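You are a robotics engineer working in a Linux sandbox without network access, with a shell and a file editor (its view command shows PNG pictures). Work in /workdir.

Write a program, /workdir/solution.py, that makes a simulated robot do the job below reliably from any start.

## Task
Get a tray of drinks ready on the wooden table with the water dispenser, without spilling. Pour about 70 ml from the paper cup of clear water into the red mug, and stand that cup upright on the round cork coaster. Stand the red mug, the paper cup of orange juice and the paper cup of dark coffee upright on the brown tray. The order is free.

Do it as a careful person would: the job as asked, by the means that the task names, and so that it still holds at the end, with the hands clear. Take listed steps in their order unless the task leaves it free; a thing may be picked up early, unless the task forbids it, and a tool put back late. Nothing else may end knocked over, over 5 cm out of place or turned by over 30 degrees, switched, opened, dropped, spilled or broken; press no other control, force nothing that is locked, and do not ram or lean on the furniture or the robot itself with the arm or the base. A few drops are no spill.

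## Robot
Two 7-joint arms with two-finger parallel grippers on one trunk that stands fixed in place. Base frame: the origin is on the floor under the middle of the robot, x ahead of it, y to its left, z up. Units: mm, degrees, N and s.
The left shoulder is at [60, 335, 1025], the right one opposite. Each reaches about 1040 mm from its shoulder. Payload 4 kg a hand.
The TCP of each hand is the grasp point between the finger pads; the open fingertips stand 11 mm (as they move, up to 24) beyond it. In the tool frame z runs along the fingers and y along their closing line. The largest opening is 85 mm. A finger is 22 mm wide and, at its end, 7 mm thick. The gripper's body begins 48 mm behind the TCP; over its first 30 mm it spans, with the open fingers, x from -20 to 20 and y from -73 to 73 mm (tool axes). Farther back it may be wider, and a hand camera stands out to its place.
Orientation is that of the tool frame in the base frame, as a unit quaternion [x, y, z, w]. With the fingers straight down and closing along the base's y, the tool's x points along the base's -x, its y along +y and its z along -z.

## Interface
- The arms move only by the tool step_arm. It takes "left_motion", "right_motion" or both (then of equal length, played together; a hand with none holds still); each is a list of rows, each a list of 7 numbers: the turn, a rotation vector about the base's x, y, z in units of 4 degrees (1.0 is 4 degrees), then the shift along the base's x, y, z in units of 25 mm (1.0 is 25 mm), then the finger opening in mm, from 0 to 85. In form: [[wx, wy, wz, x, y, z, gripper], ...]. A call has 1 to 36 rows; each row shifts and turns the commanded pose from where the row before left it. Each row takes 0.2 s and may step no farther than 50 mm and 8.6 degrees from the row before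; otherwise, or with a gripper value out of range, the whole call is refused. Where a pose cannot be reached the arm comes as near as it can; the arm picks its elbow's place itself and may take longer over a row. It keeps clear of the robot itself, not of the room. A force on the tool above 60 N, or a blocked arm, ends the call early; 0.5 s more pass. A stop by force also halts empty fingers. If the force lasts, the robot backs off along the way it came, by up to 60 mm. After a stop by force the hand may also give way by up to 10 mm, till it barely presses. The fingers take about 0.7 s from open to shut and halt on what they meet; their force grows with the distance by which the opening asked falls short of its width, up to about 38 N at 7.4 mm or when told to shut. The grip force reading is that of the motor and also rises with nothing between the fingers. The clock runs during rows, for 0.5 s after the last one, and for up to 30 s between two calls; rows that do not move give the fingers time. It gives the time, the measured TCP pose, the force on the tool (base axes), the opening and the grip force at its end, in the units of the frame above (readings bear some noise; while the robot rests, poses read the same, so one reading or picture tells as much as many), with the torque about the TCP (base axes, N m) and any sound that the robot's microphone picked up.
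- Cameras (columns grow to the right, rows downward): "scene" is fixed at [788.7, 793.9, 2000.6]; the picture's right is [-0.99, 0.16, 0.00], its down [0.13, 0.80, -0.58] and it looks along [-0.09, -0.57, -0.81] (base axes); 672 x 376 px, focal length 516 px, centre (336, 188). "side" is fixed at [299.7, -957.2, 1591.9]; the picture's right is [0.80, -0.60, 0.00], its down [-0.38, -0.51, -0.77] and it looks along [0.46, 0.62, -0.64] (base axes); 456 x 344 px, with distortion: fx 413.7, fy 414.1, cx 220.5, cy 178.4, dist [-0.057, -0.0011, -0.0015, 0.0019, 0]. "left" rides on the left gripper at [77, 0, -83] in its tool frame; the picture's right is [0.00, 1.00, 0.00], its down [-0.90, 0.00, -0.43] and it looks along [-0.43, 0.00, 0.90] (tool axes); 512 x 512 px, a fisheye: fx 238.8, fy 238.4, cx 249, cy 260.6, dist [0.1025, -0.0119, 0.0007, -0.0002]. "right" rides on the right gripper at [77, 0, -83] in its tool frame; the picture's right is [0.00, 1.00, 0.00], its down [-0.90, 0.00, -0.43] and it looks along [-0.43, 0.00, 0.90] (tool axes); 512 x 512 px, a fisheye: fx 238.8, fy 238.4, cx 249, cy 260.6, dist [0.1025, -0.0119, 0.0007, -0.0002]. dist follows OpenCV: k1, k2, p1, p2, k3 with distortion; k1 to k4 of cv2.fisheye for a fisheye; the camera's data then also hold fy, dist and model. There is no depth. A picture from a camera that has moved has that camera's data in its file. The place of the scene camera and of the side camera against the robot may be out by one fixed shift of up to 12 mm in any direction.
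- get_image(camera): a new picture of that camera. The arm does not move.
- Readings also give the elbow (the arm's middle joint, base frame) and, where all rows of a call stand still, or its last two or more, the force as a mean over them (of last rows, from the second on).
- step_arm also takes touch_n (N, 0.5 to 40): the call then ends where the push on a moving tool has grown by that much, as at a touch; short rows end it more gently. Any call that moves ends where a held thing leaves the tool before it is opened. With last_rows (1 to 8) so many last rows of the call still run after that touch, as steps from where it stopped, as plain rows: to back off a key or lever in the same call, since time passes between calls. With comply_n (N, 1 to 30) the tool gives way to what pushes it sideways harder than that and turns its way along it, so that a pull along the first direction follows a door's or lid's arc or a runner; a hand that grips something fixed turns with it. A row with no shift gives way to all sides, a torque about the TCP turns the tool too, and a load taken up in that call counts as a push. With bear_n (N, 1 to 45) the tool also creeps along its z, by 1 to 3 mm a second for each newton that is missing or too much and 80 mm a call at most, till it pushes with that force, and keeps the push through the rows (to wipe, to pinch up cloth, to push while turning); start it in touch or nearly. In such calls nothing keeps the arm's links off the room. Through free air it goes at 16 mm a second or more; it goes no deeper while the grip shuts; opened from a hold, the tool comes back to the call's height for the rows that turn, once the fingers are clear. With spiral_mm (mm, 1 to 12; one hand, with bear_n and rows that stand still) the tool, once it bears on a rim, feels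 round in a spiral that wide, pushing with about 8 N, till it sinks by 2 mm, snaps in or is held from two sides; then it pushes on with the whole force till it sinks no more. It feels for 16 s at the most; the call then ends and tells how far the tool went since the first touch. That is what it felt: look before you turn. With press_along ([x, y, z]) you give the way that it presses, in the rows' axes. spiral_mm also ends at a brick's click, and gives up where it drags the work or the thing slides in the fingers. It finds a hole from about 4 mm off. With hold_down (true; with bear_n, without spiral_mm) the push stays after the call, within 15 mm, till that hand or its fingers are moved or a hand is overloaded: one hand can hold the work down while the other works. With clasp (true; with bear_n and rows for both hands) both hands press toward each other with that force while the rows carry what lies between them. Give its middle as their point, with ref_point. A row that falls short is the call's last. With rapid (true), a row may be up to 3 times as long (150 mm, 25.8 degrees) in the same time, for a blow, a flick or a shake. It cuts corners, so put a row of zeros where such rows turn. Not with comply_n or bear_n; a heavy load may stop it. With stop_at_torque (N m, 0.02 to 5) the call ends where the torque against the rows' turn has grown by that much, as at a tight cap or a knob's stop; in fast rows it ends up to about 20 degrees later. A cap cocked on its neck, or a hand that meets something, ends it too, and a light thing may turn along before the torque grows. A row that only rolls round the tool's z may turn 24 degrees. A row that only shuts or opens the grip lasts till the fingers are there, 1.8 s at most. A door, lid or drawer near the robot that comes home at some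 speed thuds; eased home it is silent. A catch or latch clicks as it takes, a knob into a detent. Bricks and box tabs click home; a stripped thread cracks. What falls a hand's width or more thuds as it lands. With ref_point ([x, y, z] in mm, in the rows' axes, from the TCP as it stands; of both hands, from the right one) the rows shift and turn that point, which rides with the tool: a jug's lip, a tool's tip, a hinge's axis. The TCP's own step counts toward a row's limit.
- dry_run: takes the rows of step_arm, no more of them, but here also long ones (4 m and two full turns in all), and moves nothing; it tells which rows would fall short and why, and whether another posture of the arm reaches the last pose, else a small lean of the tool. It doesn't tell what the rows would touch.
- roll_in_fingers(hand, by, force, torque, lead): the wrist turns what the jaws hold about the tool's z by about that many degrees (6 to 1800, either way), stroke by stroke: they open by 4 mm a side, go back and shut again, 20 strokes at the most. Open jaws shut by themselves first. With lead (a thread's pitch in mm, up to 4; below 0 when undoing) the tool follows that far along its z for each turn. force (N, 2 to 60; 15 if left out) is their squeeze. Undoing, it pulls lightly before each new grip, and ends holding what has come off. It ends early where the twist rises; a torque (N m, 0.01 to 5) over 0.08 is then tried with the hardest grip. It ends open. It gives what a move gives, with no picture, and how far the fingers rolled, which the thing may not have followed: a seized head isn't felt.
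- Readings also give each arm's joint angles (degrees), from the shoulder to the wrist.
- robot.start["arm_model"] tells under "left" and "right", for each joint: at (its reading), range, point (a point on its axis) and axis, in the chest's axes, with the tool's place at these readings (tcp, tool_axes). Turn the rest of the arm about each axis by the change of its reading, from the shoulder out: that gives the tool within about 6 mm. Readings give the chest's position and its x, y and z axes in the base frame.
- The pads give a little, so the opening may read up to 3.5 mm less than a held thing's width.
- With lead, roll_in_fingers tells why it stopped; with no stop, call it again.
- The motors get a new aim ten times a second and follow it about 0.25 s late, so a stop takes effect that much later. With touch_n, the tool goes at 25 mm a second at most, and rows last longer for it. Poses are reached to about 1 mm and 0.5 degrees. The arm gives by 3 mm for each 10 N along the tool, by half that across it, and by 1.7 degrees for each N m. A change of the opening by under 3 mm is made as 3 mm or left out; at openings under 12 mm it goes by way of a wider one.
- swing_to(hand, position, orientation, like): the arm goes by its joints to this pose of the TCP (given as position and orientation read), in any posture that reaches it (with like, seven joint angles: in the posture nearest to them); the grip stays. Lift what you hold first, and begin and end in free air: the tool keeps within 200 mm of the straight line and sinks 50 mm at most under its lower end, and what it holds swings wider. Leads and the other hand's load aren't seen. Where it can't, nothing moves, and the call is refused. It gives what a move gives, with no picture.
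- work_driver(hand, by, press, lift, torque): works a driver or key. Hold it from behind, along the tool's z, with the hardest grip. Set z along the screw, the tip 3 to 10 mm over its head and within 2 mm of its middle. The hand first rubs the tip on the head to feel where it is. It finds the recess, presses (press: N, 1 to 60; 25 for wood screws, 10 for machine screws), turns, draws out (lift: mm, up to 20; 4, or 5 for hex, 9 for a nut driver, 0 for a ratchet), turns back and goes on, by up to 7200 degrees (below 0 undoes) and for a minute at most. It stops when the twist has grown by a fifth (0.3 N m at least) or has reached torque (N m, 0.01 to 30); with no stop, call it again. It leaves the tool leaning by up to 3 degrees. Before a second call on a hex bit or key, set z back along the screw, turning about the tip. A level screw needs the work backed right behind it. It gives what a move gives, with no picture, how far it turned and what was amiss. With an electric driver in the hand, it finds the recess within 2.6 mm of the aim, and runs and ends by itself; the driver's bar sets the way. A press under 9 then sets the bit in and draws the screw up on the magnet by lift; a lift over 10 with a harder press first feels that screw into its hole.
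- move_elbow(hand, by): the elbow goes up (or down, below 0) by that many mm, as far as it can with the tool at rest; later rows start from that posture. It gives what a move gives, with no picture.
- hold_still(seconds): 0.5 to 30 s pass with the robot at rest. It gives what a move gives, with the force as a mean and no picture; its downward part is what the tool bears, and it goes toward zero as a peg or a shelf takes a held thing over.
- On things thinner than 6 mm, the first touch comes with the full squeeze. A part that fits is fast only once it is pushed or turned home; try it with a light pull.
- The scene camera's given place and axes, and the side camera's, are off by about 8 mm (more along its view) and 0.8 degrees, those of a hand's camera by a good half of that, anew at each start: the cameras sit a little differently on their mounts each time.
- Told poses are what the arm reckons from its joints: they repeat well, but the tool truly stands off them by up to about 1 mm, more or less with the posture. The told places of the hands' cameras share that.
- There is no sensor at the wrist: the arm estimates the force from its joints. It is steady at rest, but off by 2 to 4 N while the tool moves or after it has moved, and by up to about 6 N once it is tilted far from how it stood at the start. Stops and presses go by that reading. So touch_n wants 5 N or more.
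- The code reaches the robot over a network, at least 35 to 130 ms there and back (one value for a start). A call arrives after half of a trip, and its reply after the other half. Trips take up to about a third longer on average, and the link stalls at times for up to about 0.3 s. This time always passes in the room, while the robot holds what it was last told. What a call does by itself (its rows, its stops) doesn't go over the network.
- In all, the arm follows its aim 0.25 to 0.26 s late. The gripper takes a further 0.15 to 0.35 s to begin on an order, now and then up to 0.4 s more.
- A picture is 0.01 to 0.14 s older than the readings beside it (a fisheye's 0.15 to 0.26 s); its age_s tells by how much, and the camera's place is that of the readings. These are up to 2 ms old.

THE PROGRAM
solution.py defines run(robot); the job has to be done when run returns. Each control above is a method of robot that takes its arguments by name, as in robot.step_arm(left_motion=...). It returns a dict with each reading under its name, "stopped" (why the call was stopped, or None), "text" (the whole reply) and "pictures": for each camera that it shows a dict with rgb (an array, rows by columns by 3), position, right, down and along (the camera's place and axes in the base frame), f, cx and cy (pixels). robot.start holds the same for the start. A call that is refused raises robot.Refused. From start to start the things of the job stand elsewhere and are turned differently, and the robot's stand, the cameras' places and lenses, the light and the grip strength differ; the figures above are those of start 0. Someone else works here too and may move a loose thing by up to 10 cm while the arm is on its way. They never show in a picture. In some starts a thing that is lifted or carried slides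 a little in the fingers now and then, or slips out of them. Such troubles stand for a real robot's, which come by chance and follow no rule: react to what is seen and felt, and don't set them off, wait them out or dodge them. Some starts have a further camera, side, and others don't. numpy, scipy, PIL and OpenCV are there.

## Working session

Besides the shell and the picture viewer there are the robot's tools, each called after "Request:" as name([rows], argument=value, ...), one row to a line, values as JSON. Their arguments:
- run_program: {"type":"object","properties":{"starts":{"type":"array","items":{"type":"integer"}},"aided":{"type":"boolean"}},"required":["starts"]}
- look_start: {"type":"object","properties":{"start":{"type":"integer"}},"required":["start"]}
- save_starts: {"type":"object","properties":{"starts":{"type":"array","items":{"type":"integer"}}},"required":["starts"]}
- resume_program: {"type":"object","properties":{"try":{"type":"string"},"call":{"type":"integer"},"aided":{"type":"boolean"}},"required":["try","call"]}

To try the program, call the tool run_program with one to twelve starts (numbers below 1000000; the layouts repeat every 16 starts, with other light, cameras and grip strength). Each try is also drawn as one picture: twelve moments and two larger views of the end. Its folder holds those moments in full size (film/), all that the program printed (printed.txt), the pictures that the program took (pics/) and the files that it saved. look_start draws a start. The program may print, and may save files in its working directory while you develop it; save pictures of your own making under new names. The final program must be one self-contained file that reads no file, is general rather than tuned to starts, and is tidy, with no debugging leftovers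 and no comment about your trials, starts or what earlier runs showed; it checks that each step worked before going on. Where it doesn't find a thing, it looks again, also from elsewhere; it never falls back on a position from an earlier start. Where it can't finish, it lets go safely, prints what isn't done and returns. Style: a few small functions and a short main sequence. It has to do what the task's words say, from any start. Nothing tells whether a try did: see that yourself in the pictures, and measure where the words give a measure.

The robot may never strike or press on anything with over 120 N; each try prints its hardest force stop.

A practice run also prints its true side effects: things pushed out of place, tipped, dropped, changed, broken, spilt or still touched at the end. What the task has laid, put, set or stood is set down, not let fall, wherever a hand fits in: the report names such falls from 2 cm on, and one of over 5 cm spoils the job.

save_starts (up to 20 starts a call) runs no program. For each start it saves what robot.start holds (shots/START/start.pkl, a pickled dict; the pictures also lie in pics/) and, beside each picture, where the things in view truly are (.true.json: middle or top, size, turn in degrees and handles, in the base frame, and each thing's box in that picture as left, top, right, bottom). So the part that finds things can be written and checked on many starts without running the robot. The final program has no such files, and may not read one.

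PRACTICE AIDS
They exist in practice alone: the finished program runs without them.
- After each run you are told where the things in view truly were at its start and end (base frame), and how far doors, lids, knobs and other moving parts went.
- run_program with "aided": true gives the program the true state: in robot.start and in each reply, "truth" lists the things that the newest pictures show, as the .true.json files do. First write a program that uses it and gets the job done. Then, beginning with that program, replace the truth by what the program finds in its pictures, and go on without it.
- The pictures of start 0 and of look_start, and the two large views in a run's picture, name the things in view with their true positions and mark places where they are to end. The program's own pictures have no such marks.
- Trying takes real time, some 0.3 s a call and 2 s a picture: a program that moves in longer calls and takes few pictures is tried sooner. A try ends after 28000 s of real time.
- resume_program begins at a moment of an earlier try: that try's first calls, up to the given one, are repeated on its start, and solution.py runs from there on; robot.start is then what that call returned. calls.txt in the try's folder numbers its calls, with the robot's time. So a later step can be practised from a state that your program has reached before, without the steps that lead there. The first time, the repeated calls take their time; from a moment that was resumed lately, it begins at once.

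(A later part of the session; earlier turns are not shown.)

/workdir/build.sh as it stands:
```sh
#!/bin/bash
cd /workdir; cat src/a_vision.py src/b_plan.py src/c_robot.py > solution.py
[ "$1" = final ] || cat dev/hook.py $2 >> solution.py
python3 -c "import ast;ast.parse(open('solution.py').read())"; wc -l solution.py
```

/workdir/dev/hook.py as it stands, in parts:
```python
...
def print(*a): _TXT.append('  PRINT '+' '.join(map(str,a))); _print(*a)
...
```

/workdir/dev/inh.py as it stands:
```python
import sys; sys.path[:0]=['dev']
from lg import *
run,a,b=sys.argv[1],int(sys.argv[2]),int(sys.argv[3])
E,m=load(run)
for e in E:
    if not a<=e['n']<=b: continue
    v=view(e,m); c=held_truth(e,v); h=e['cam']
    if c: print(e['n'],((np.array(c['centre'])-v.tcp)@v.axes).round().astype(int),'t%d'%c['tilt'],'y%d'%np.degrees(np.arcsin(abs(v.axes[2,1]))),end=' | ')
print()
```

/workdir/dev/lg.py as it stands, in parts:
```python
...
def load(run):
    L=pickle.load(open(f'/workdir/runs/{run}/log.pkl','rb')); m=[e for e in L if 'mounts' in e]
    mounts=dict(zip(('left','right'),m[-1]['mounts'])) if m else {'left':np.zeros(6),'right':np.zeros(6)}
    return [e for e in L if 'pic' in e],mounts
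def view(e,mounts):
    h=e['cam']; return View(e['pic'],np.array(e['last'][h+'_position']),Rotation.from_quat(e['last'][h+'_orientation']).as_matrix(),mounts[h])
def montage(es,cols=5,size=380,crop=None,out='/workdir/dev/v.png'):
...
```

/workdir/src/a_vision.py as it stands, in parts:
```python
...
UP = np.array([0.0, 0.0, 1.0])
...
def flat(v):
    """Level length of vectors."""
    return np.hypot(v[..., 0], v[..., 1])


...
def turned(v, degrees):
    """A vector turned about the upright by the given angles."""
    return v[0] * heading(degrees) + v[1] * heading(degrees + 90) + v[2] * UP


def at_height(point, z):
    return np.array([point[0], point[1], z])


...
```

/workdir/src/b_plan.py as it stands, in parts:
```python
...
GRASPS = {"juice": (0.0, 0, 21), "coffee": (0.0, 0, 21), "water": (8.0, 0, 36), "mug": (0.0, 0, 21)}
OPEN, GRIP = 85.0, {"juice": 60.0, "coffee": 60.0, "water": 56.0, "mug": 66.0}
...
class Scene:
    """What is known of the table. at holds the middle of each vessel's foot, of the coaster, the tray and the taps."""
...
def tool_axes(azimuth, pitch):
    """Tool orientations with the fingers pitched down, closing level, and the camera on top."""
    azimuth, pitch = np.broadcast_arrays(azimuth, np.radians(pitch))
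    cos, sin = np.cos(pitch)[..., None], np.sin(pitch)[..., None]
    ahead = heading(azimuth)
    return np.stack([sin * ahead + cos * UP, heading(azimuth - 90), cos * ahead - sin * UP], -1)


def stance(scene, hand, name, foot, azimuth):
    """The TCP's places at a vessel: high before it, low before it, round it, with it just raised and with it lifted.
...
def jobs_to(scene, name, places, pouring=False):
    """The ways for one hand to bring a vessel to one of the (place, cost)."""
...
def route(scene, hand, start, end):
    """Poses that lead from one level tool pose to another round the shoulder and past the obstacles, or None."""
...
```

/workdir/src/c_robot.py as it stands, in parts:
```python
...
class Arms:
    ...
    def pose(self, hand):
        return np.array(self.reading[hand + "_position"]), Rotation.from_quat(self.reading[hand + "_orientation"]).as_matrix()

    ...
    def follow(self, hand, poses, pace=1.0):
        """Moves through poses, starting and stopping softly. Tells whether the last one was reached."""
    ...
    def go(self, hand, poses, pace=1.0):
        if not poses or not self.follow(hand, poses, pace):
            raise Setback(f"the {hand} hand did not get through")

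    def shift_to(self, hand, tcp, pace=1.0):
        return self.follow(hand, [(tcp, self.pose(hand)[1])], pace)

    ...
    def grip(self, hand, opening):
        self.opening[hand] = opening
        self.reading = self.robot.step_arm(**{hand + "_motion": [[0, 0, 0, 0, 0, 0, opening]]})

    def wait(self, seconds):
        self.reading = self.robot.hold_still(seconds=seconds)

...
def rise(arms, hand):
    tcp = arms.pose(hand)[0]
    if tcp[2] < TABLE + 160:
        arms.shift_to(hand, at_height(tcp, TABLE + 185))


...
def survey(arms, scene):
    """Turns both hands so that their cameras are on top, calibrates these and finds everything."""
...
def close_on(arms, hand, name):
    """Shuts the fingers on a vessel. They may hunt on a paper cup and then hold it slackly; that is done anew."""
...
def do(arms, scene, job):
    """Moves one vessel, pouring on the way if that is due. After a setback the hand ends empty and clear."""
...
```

Request:
run_program(starts=[323,329,334], aided=true)

```text
start 323: the program ran to its end; ended at 514 s after 325 calls; force stops 0; side effects: none; picture: runs/033_start323/film.png
truly, at the start (base frame, mm): paper cup middle [795.0, 164.0, 790.0], turned -27.0 degrees; mug middle [663.0, -146.0, 797.0], turned 61.0 degrees; coaster top [668.0, 163.0, 756.0], turned -155.0 degrees; tray top [717.0, -424.0, 754.0], turned 78.0 degrees; paper cup middle [846.0, 395.0, 790.0], turned 29.0 degrees; paper cup middle [965.0, 259.0, 790.0], turned -6.0 degrees
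truly, at the end (base frame, mm): paper cup middle [669.0, 163.0, 796.0], turned -15.0 degrees; mug middle [737.0, -494.0, 801.0], turned 81.0 degrees; coaster top [668.0, 163.0, 756.0], turned -155.0 degrees; tray top [717.0, -424.0, 754.0], turned 78.0 degrees; paper cup middle [772.0, -355.0, 794.0], turned -2.0 degrees; paper cup middle [683.0, -418.0, 794.0], turned -47.0 degrees
truly, parts that move: dispenser power switch turns from -12 (shut) to 12 (open) degrees: -12 at the start, -12 to -12 on the way, -12 at the end; dispenser heat switch turns from -12 (shut) to 12 (open) degrees: -12 at the start, -12 to -12 on the way, -12 at the end; cold tap lever turns from 0 (shut) to 13 (open) degrees: -0 at the start, -0 to -0 on the way, -0 at the end; hot tap lever turns from 0 (shut) to 13 (open) degrees: -0 at the start, -0 to -0 on the way, -0 at the end
INJ coaster [ 37. -12.  -0.]
Poured 66 ml of 70 ml.

start 329: the program ran to its end; ended at 484 s after 321 calls; force stops 0; side effects: none; picture: runs/033_start329/film.png
truly, at the start (base frame, mm): paper cup middle [805.0, 66.0, 790.0], turned 95.0 degrees; mug middle [601.0, -61.0, 797.0], turned 62.0 degrees; coaster top [648.0, 143.0, 756.0], turned 37.0 degrees; tray top [678.0, -522.0, 754.0], turned -57.0 degrees; paper cup middle [673.0, 320.0, 790.0], turned 64.0 degrees; paper cup middle [859.0, 162.0, 790.0], turned 3.0 degrees; coaster middle [648.0, 143.0, 753.0], turned 37.0 degrees
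truly, at the end (base frame, mm): paper cup middle [648.0, 143.0, 796.0], turned 103.0 degrees; mug middle [682.0, -438.0, 801.0], turned -9.0 degrees; coaster top [648.0, 143.0, 756.0], turned 37.0 degrees; tray top [678.0, -522.0, 754.0], turned -57.0 degrees; paper cup middle [749.0, -572.0, 794.0], turned -3.0 degrees; paper cup middle [649.0, -539.0, 794.0], turned -39.0 degrees
truly, parts that move: dispenser power switch turns from -12 (shut) to 12 (open) degrees: -12 at the start, -12 to -12 on the way, -12 at the end; cold tap lever turns from 0 (shut) to 13 (open) degrees: -0 at the start, -0 to -0 on the way, -0 at the end; dispenser heat switch turns from -12 (shut) to 12 (open) degrees: -12 at the start, -12 to -12 on the way, -12 at the end; hot tap lever turns from 0 (shut) to 13 (open) degrees: -0 at the start, -0 to -0 on the way, -0 at the end
INJ coaster [11. 36.  0.]
Poured 68 ml of 70 ml.

start 334: the program ran to its end; ended at 648 s after 430 calls; force stops 0; side effects: cup tipped; spilled 97 ml or g; cup was dropped, not set down; something was spilt; picture: runs/033_start334/film.png
truly, at the start (base frame, mm): paper cup middle [776.0, 57.0, 790.0], turned 43.0 degrees; mug middle [597.0, 1.0, 797.0], turned -116.0 degrees; coaster top [623.0, 199.0, 756.0], turned 137.0 degrees; tray top [664.0, -535.0, 754.0], turned -141.0 degrees; paper cup middle [813.0, 365.0, 790.0], turned 64.0 degrees; paper cup middle [944.0, 193.0, 790.0], turned 98.0 degrees; coaster middle [623.0, 199.0, 753.0], turned 137.0 degrees; hot tap lever middle [843.0, -135.0, 913.0], turned to -0.0 degrees (shut 0.0, open 13.0)
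truly, at the end (base frame, mm): paper cup middle [720.0, 613.0, 29.0], turned -169.0 degrees; mug middle [597.0, 1.0, 797.0], turned -116.0 degrees; coaster top [626.0, 195.0, 756.0], turned 139.0 degrees; tray top [664.0, -535.0, 754.0], turned -141.0 degrees; paper cup middle [619.0, -610.0, 794.0], turned -20.0 degrees; paper cup middle [740.0, -510.0, 794.0], turned 47.0 degrees
truly, parts that move: hot tap lever turns from 0 (shut) to 13 (open) degrees: -0 at the start, -0 to -0 on the way, -0 at the end; cold tap lever turns from 0 (shut) to 13 (open) degrees: -0 at the start, -0 to -0 on the way, -0 at the end; dispenser power switch turns from -12 (shut) to 12 (open) degrees: -12 at the start, -12 to -12 on the way, -12 at the end; dispenser heat switch turns from -12 (shut) to 12 (open) degrees: -12 at the start, -12 to -12 on the way, -12 at the end
Setback: the water has left the fingers
Poured 0 ml of 70 ml.
Not done: the water does not stand ready on the coaster.
Not done: the mug does not stand ready on the tray.
```

```bash
cd /workdir && python3 dev/cl.py 033_start334 | head -3 | cut -c1-500; python3 dev/cl.py 033_start334 30 80 q | head -c 3800; echo;  python3 dev/inh.py 033_start334 30 80; python3 - <<'EOF'
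import sys; sys.path[:0]=['dev']
from lg import *
E,m=load('033_start334'); montage([e for e in E if 32<e['n']<76][:10],cols=5,size=300)
EOF
```

```text
24 JOB left water p50 az-20 [622. 200. 756.] c15 | 51 LEVEL 30.8 poured 0.0 | 53 heard: thud / stop 13 (left) LEFT | 54 heard: thud | 67 PRINT Setback: the water has left the fingers | 
220 JOB left coffee p40 az-10 [ 650. -200. 750.] c33 | 
note coffee[943. 192.2 750. ] water[776. 56.1 750. ] handle 244 | 31 t74.2 approach[768,60,793] g85.3/0.0 q[21,56,0,82,19,2,-20] | inhand water [ 8.5 -1.2 35. ] 1.01 | 34 t77.3 grip[768,60,794] g66.4/0.1 q[21,56,0,82,19,2,-20] | 35 t78.7 grip[769,59,795] g56.1/3.5 q[21,56,0,82,19,3,-19] | h 55.6/2.5,55.6/2.3,55.6/2.1,55.6/2.5,55.6/2.4 | inhand water [ 9.4 0.5 35.3] 0.90 | 42 t86.2 carry[768,59,808] g55.6/1.5 q[21,54,0,82,19,4,-19] | h 55.6/1.6 | inhand water [ 9.1 0.4 35.7] 0.90 | 45 t89.8 carry[769,58,919] g55.6/2.5 q[17,45,-7,78,18,18,-16] | h 55.6/1.8 | inhand water [ 9.1 0.3 36. ] 0.90 | h 55.6/1.9 | inhand water [ 9.1 0.3 35.9] 0.90 | depth 30.81 | h 55.6/2.4 | inhand water [ 9.1 0.4 35.8] 0.90 | depth 30.78 | LEVEL 30.8 poured 0.0 | 53 t97.7 travel[575,301,990] g56.1/0.1 q[-59,30,-65,114,15,18,22] | heard: thud / STOP 13 (left hand) LEFT | h 56.1/0.2 | heard: thud | h 56.1/0.1,56.1/0.1,56.1/0.0,56.1/0.1 | inhand water None | h 56.1/0.0 | inhand water None | h 56.1/0.1 | inhand water None | h 56.1/0.0,56.1/0.0,56.1/0.0,56.1/0.0 | PRINT Setback: the water has left the fingers | 68 t112.6 grip[575,301,990] g85.3/0.1 q[-59,30,-65,114,15,18,22] | 70 t114.9 travel[560,181,990] g85.3/0.0 q[-30,20,-48,117,13,10,6] | note coaster[625.6 194.8 756. ] coffee[943. 192.2 750. ] juice[812.5 364.3 750. ] mug[605.1 15.5 750. ] handle 244 | 74 t119.1 travel[700,201,990] g85.3/0.0 q[6,27,-8,96,19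,17,-18] | note coaster[625.6 194.1 756. ] coffee[943.6 192. 750. ] juice[812.6 363.8 750. ] other mug[1049.7 299.4 750. ] handle 244 | 78 t122.9 travel[690,107,990] g85.3/0.0 q[-4,33,-29,92,17,19,0] | note coaster[625.5 194.3 756. ] coffee[943.3 192.8 750. ] juice[812.6 363.8 750. ] other mug[1049.7 299.4 750. ] tray[ 664.2 -536.3 754. ] handle 244

33 [4 0 8] t0 y0 | 41 [ 5 -2  9] t0 y0 | 44 [ 5 -1  9] t1 y0 | 47 [ 5 -2  8] t1 y0 | 49 [ 5 -2  9] t1 y0 | 51 [ 4 -2  9] t1 y0 | 
```

View /workdir/dev/v.png

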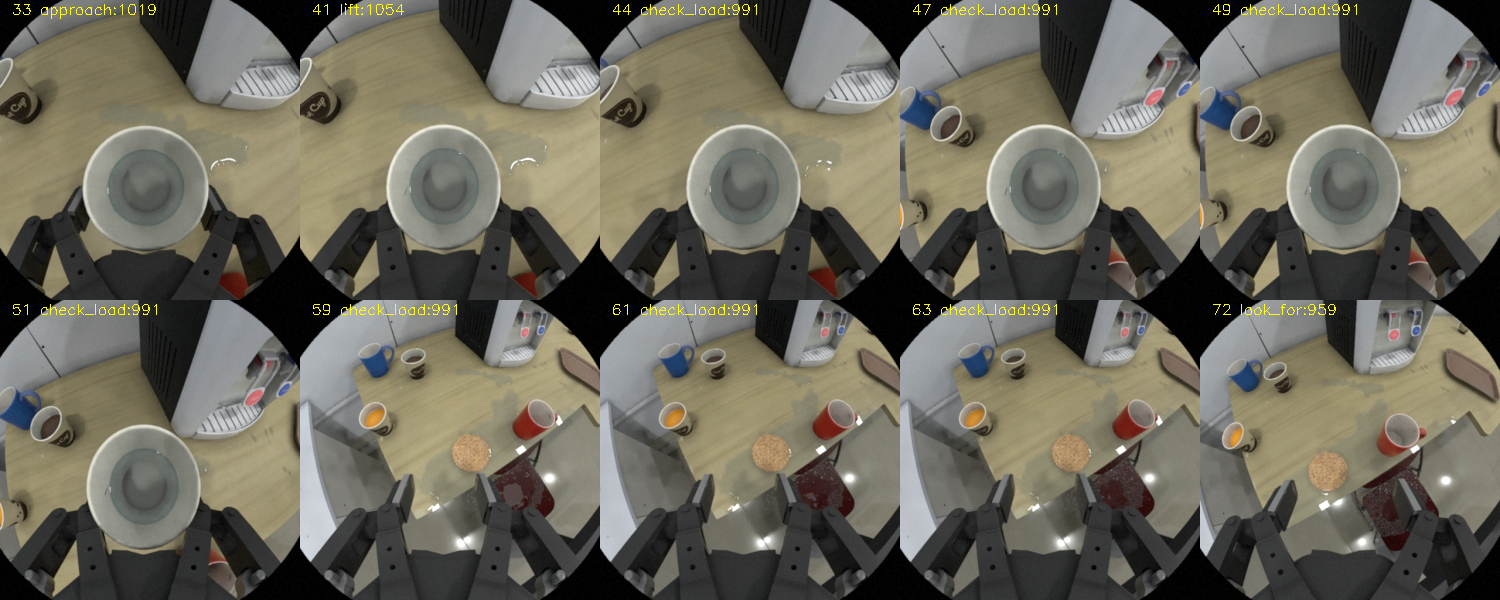

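```bash
cd /workdir && cat > dev/e_car.py <<'EOF'
# carry the water cup to and fro over bare table; log true in-hand pose after each leg
CONFIGS=[((8.,0,36),56.,50),((8.,0,36),56.,30),((1.,0,27),58.5,30)]
LEGS,ROUNDS,HEIGHT=40,1,35
_R=[]
def _run(robot):
    arms,scene=Arms(robot),Scene(); survey(arms,scene)
    job=min((j for j in jobs_to(scene,'water',[(np.array([720.,-200,750]),0)])),key=lambda j:j.cost); do(arms,scene,job)
    h='right'; az=10
    def cup():
        tcp,A=arms.pose(h); c=[t for t in arms.reading['truth'] if t['name']=='paper cup' and 'centre' in t]
        return min(c,key=lambda t:flat(np.array(t['centre'])-tcp))
    arms.go(h,route(scene,h,arms.pose(h),(np.array([660.,-210,930]),tool_axes(az,40))))
    for cfg in CONFIGS*ROUNDS:
        GRASPS['water'],GRIP['water'],p=cfg; A=tool_axes(az,p); n=0
        while n<LEGS:
            arms.grip(h,OPEN); rise(arms,h); arms.reading=dict(arms.reading,truth=robot.get_image(camera=h)['truth']); c=cup()
            if c['tilt']>20 or abs(c['centre'][2]-790)>3: print('fell over',c); return
            foot=at_height(c['centre'],750); scene.load=None; S=stance(scene,h,'water',foot,az)
            arms.go(h,[(S.high,A),(S.low,A)]); arms.go(h,[(S.around,A)],.4); close_on(arms,h,'water')
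            def rec(tag):
                arms.wait(.5); c=cup(); tcp,B=arms.pose(h); r=arms.reading
                _R.append((cfg,tag,(np.array(c['centre'])-tcp)@B,c['tilt'],r[h+'_finger_gap'],r[h+'_gripper_force'],c['centre'][2],r['t'],st)); return _R[-1]
            st=None; r0=rec('grip'); arms.follow(h,[(S.around+HEIGHT*UP,A)],.3); st=arms.reading['stopped']; r=rec('lift')
            while n<LEGS and r[6]>800 and np.linalg.norm(r[2]-r0[2])<9 and r[3]<12:
                n+=1; y=-90 if arms.pose(h)[0][1]<-210 else -330
                arms.follow(h,[(np.array([700.,y,S.around[2]+HEIGHT]),A)]); st=arms.reading['stopped']; r=rec('leg')
            if r[6]>793: arms.shift_to(h,arms.pose(h)[0]-(r[6]-791)*UP,.3)
            _pk.dump(_R,open('car.pkl','wb'))
EOF
cat > dev/car.py <<'EOF'
import sys,glob,pickle,numpy as np
from collections import defaultdict
D=defaultdict(list); N=defaultdict(int)
for f in sorted(sum((glob.glob('runs/%s*/car.pkl'%p) for p in sys.argv[1:]),[])):
    R=pickle.load(open(f,'rb'))
    for a,b in zip(R,R[1:]):
        k=str(b[0]).replace(' ','').replace('.0','')
        if b[1]=='grip': D[k].append('|'); continue
        d=b[2]-a[2]; N[k]+=b[1]=='leg'
        if np.linalg.norm(d)>1.8 or abs(b[3]-a[3])>1.5: D[k].append('%s%.0f,%.0f,%+d°%s'%('L'*(b[1]=='lift'),d[0],d[2],b[3]-a[3],'!'*bool(b[8])+('DROP' if b[6]<793 else '')))
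for k in D: print(k,N[k],'legs:',' '.join(D[k]))
EOF
./build.sh dev dev/e_car.py
```

```text
1360 solution.py
```

Request:
run_program(starts=[334,14], aided=true)

```text
start 334: the program ran to its end; ended at 697 s after 374 calls; force stops 0; side effects: cup is still touched; picture: runs/034_start334/film.png
truly, at the start (base frame, mm): paper cup middle [776.0, 57.0, 790.0], turned 43.0 degrees; mug middle [597.0, 1.0, 797.0], turned -116.0 degrees; coaster top [623.0, 199.0, 756.0], turned 137.0 degrees; tray top [664.0, -535.0, 754.0], turned -141.0 degrees; paper cup middle [813.0, 365.0, 790.0], turned 64.0 degrees; paper cup middle [944.0, 193.0, 790.0], turned 98.0 degrees; coaster middle [623.0, 199.0, 753.0], turned 137.0 degrees; hot tap lever middle [843.0, -135.0, 913.0], turned to -0.0 degrees (shut 0.0, open 13.0)
truly, at the end (base frame, mm): paper cup middle [698.0, -330.0, 792.0], turned 46.0 degrees; mug middle [597.0, 1.0, 797.0], turned -116.0 degrees; coaster top [623.0, 199.0, 756.0], turned 137.0 degrees; tray top [664.0, -535.0, 754.0], turned -141.0 degrees; paper cup middle [813.0, 365.0, 790.0], turned 64.0 degrees; paper cup middle [944.0, 193.0, 790.0], turned 98.0 degrees; cold tap lever middle [843.0, -229.0, 913.0], turned to -0.0 degrees (shut 0.0, open 13.0); drip grille middle [847.0, -182.0, 776.0], turned -90.0 degrees; serving tray middle [664.0, -535.0, 761.0], turned -141.0 degrees; drip tray middle [846.0, -182.0, 767.0], turned -90.0 degrees; hot tap lever middle [843.0, -135.0, 913.0], turned to -0.0 degrees (shut 0.0, open 13.0); dispenser power switch middle [927.0, -325.0, 990.0], turned to -12.0 degrees (shut -12.0, open 12.0); dispenser heat switch middle [969.0, -325.0, 990.0], turned to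 -12.0 degrees (shut -12.0, open 12.0); water dispenser middle [956.0, -182.0, 933.0], turned -90.0 degrees; water dispenser cord middle [1109.0, -423.0, 772.0]
truly, parts that move: hot tap lever turns from 0 (shut) to 13 (open) degrees: -0 at the start, -0 to -0 on the way, -0 at the end; cold tap lever turns from 0 (shut) to 13 (open) degrees: -0 at the start, -0 to -0 on the way, -0 at the end; dispenser power switch turns from -12 (shut) to 12 (open) degrees: -12 at the start, -12 to -12 on the way, -12 at the end; dispenser heat switch turns from -12 (shut) to 12 (open) degrees: -12 at the start, -12 to -12 on the way, -12 at the end

start 14: the program ran to its end; ended at 688 s after 394 calls; force stops 0; side effects: cup is still touched; picture: runs/034_start14/film.png
truly, at the start (base frame, mm): paper cup middle [776.0, 57.0, 790.0], turned 43.0 degrees; mug middle [597.0, 1.0, 797.0], turned -116.0 degrees; coaster top [623.0, 199.0, 756.0], turned 137.0 degrees; tray top [664.0, -535.0, 754.0], turned -141.0 degrees; paper cup middle [813.0, 365.0, 790.0], turned 64.0 degrees; paper cup middle [944.0, 193.0, 790.0], turned 98.0 degrees
truly, at the end (base frame, mm): paper cup middle [702.0, -92.0, 791.0], turned 43.0 degrees; mug middle [597.0, 1.0, 797.0], turned -116.0 degrees; coaster top [623.0, 199.0, 756.0], turned 137.0 degrees; tray top [664.0, -535.0, 754.0], turned -141.0 degrees; paper cup middle [813.0, 365.0, 790.0], turned 64.0 degrees; paper cup middle [944.0, 193.0, 790.0], turned 98.0 degrees; drip grille middle [847.0, -182.0, 776.0], turned -90.0 degrees; drip tray middle [846.0, -182.0, 767.0], turned -90.0 degrees; hot tap lever middle [843.0, -135.0, 913.0], turned to -0.0 degrees (shut 0.0, open 13.0); cold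 tap lever middle [843.0, -229.0, 913.0], turned to -0.0 degrees (shut 0.0, open 13.0); coaster middle [623.0, 199.0, 753.0], turned 137.0 degrees; water dispenser middle [956.0, -182.0, 933.0], turned -90.0 degrees; dispenser power switch middle [927.0, -325.0, 990.0], turned to -12.0 degrees (shut -12.0, open 12.0); folding chair middle [442.0, -9.0, 356.0], turned -90.0 degrees; dispenser heat switch middle [969.0, -325.0, 990.0], turned to -12.0 degrees (shut -12.0, open 12.0); serving tray middle [664.0, -535.0, 761.0], turned -141.0 degrees
truly, parts that move: hot tap lever turns from 0 (shut) to 13 (open) degrees: -0 at the start, -0 to -0 on the way, -0 at the end; cold tap lever turns from 0 (shut) to 13 (open) degrees: -0 at the start, -0 to -0 on the way, -0 at the end; dispenser power switch turns from -12 (shut) to 12 (open) degrees: -12 at the start, -12 to -12 on the way, -12 at the end; dispenser heat switch turns from -12 (shut) to 12 (open) degrees: -12 at the start, -12 to -12 on the way, -12 at the end
```

```bash
cd /workdir; python3 dev/car.py 034
```

```text
((8,0,36),56,50) 80 legs: -0,1,+4°! -0,1,+0° -2,0,+4°!
((8,0,36),56,30) 80 legs: | -2,1,+4° -2,2,+4° -1,2,+3° -2,2,+3° | -2,1,+4° -3,1,+4° -2,1,+3° | -2,0,+5° -2,1,+4° -2,2,+4° | -2,-0,+4° -1,1,+4°!
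((1,0,27),58.5,30) 80 legs: | -2,1,+4° -1,1,+4° -3,2,+2° -1,-1,+0° -2,2,+2° | -2,1,+3° | -2,-1,+3° -2,0,+2°!
```

```bash
cd /workdir && sed -n '50,55p' runs/033_start334/calls.txt; grep -a -A3 '^52 ' runs/033_start334/log.txt | cut -c1-330; python3 - <<'EOF'
import sys; sys.path[:0]=['dev']
from lg import *
E,m=load('033_start334')
for e in E:
    if e['n'] in (51,59): v=view(e,m); print(v.tcp,v.azimuth,e['last']['t'])
EOF
cat > dev/e_rep.py <<'EOF'
def _run(robot):
    arms,scene=Arms(robot),Scene(); h='left'; arms.opening[h]=56.0; scene.at['taps']=np.array([830.,-182,889])
    def say(t):
        r=arms.reading; tcp,B=arms.pose(h); c=[t for t in r.get('truth') or [] if t['name']=='paper cup' and 'centre' in t]
        c=c and min(c,key=lambda t:flat(np.array(t['centre'])-tcp))
        print(t,r['t'],tcp.round(),c and (((np.array(c['centre'])-tcp)@B).round(),c['tilt']),r[h+'_finger_gap'],r[h+'_gripper_force'],r['stopped'] and 'STOP')
    say('start'); a=arms.pose(h); b=(at_height([605,15],990)-turned((170,-230,0),-30),tool_axes(-30,50))
    for k in range(4):
        arms.follow(h,route(scene,h,arms.pose(h),(b,a)[k%2])); say(k)
        if arms.reading[h+'_gripper_force']<.3 and arms.reading['stopped']: break
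EOF
./build.sh dev dev/e_rep.py; python3 -c "
import sys; sys.path[:0]=['dev']
from lg import *
for az in (-20,-30,-40,-50): print(az,at_height([605,15],990)-turned((170,-230,0),az))"
```

```text
50 93.9 s hold_still
51 94.0 s get_image
52 94.5 s dry_run
53 97.7 s step_arm
54 98.8 s hold_still
55 99.9 s hold_still
52 dry every row is in reach
53 97.7 step_arm left [575.4, 300.7, 989.9] F[-0.7, 4.1, 0.4] gap 56.1/0.1 q[-59, 30, -65, 114, 15, 18, 22] e1392 stopped in row 13 (left hand): the held thing left the tool; the commanded pose is now the measured one ['travel:868', 'look_for:959']
     ! heard: thud / stopped in row 13 (left hand): the held thing left the tool; the commanded pose is now the measured one
54 98.8 hold 56.1/0.2
[769.   58.4 918.6] -19.824885910876944 93.9
[575.4 300.6 989.7] -30.092544826668643 103.2
1342 solution.py
-20 [523.9 289.3 990. ]
-30 [572.8 299.2 990. ]
-40 [622.6 300.5 990. ]
-50 [671.9 293.1 990. ]
```

Request:
resume_program(try="033_start334", call=52, aided=true)

```text
start 334: the program ran to its end; ended at 98 s after 1 calls; force stops 0; side effects: cup tipped; spilled 100 ml or g; cup was dropped, not set down; something was spilt; picture: runs/035_start334/film.png
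truly, at the start (base frame, mm): paper cup middle [776.0, 57.0, 790.0], turned 43.0 degrees; mug middle [597.0, 1.0, 797.0], turned -116.0 degrees; coaster top [623.0, 199.0, 756.0], turned 137.0 degrees; tray top [664.0, -535.0, 754.0], turned -141.0 degrees; paper cup middle [813.0, 365.0, 790.0], turned 64.0 degrees; paper cup middle [944.0, 193.0, 790.0], turned 98.0 degrees; coaster middle [623.0, 199.0, 753.0], turned 137.0 degrees; hot tap lever middle [843.0, -135.0, 913.0], turned to -0.0 degrees (shut 0.0, open 13.0)
truly, at the end (base frame, mm): paper cup middle [976.0, 606.0, 232.0], turned -138.0 degrees; mug middle [597.0, 1.0, 797.0], turned -116.0 degrees; coaster top [625.0, 197.0, 756.0], turned 138.0 degrees; tray top [664.0, -535.0, 754.0], turned -141.0 degrees; paper cup middle [813.0, 365.0, 790.0], turned 64.0 degrees; paper cup middle [944.0, 193.0, 790.0], turned 98.0 degrees; coaster middle [625.0, 197.0, 753.0], turned 138.0 degrees
truly, parts that move: hot tap lever turns from 0 (shut) to 13 (open) degrees: -0 at the start, -0 to -0 on the way, -0 at the end; cold tap lever turns from 0 (shut) to 13 (open) degrees: -0 at the start, -0 to -0 on the way, -0 at the end; dispenser power switch turns from -12 (shut) to 12 (open) degrees: -12 at the start, -12 to -12 on the way, -12 at the end; dispenser heat switch turns from -12 (shut) to 12 (open) degrees: -12 at the start, -12 to -12 on the way, -12 at the end
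start 94.5 [769.  58. 919.] (array([ 4., -2.,  9.]), 1) 55.6 2.3 None
0 97.7 [576. 298. 990.] (array([   1., -177.,  263.]), 0) 56.1 0.0 STOP
```

```bash
cd /workdir && ls && cat build.sh && cat dev/e_rep.py && wc -l src/*.py && ls runs | tail -20
```

```text
build.sh
dev
pics
runs
shots
solution.py
src
src_ctx4
src_ctx5
start0
#!/bin/bash
cd /workdir; cat src/a_vision.py src/b_plan.py src/c_robot.py > solution.py
[ "$1" = final ] || cat dev/hook.py $2 >> solution.py
python3 -c "import ast;ast.parse(open('solution.py').read())"; wc -l solution.py
def _run(robot):
    arms,scene=Arms(robot),Scene(); h='left'; arms.opening[h]=56.0; scene.at['taps']=np.array([830.,-182,889])
    def say(t):
        r=arms.reading; tcp,B=arms.pose(h); c=[t for t in r.get('truth') or [] if t['name']=='paper cup' and 'centre' in t]
        c=c and min(c,key=lambda t:flat(np.array(t['centre'])-tcp))
        print(t,r['t'],tcp.round(),c and (((np.array(c['centre'])-tcp)@B).round(),c['tilt']),r[h+'_finger_gap'],r[h+'_gripper_force'],r['stopped'] and 'STOP')
    say('start'); a=arms.pose(h); b=(at_height([605,15],990)-turned((170,-230,0),-30),tool_axes(-30,50))
    for k in range(4):
        arms.follow(h,route(scene,h,arms.pose(h),(b,a)[k%2])); say(k)
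        if arms.reading[h+'_gripper_force']<.3 and arms.reading['stopped']: break
  387 src/a_vision.py
  368 src/b_plan.py
  524 src/c_robot.py
 1279 total
029_start114
029_start115
030_start0
030_start201
030_start202
030_start205
030_start206
030_start215
031_start301
031_start306
031_start307
032_start301
032_start307
032_start312
033_start323
033_start329
033_start334
034_start14
034_start334
035_start334
```

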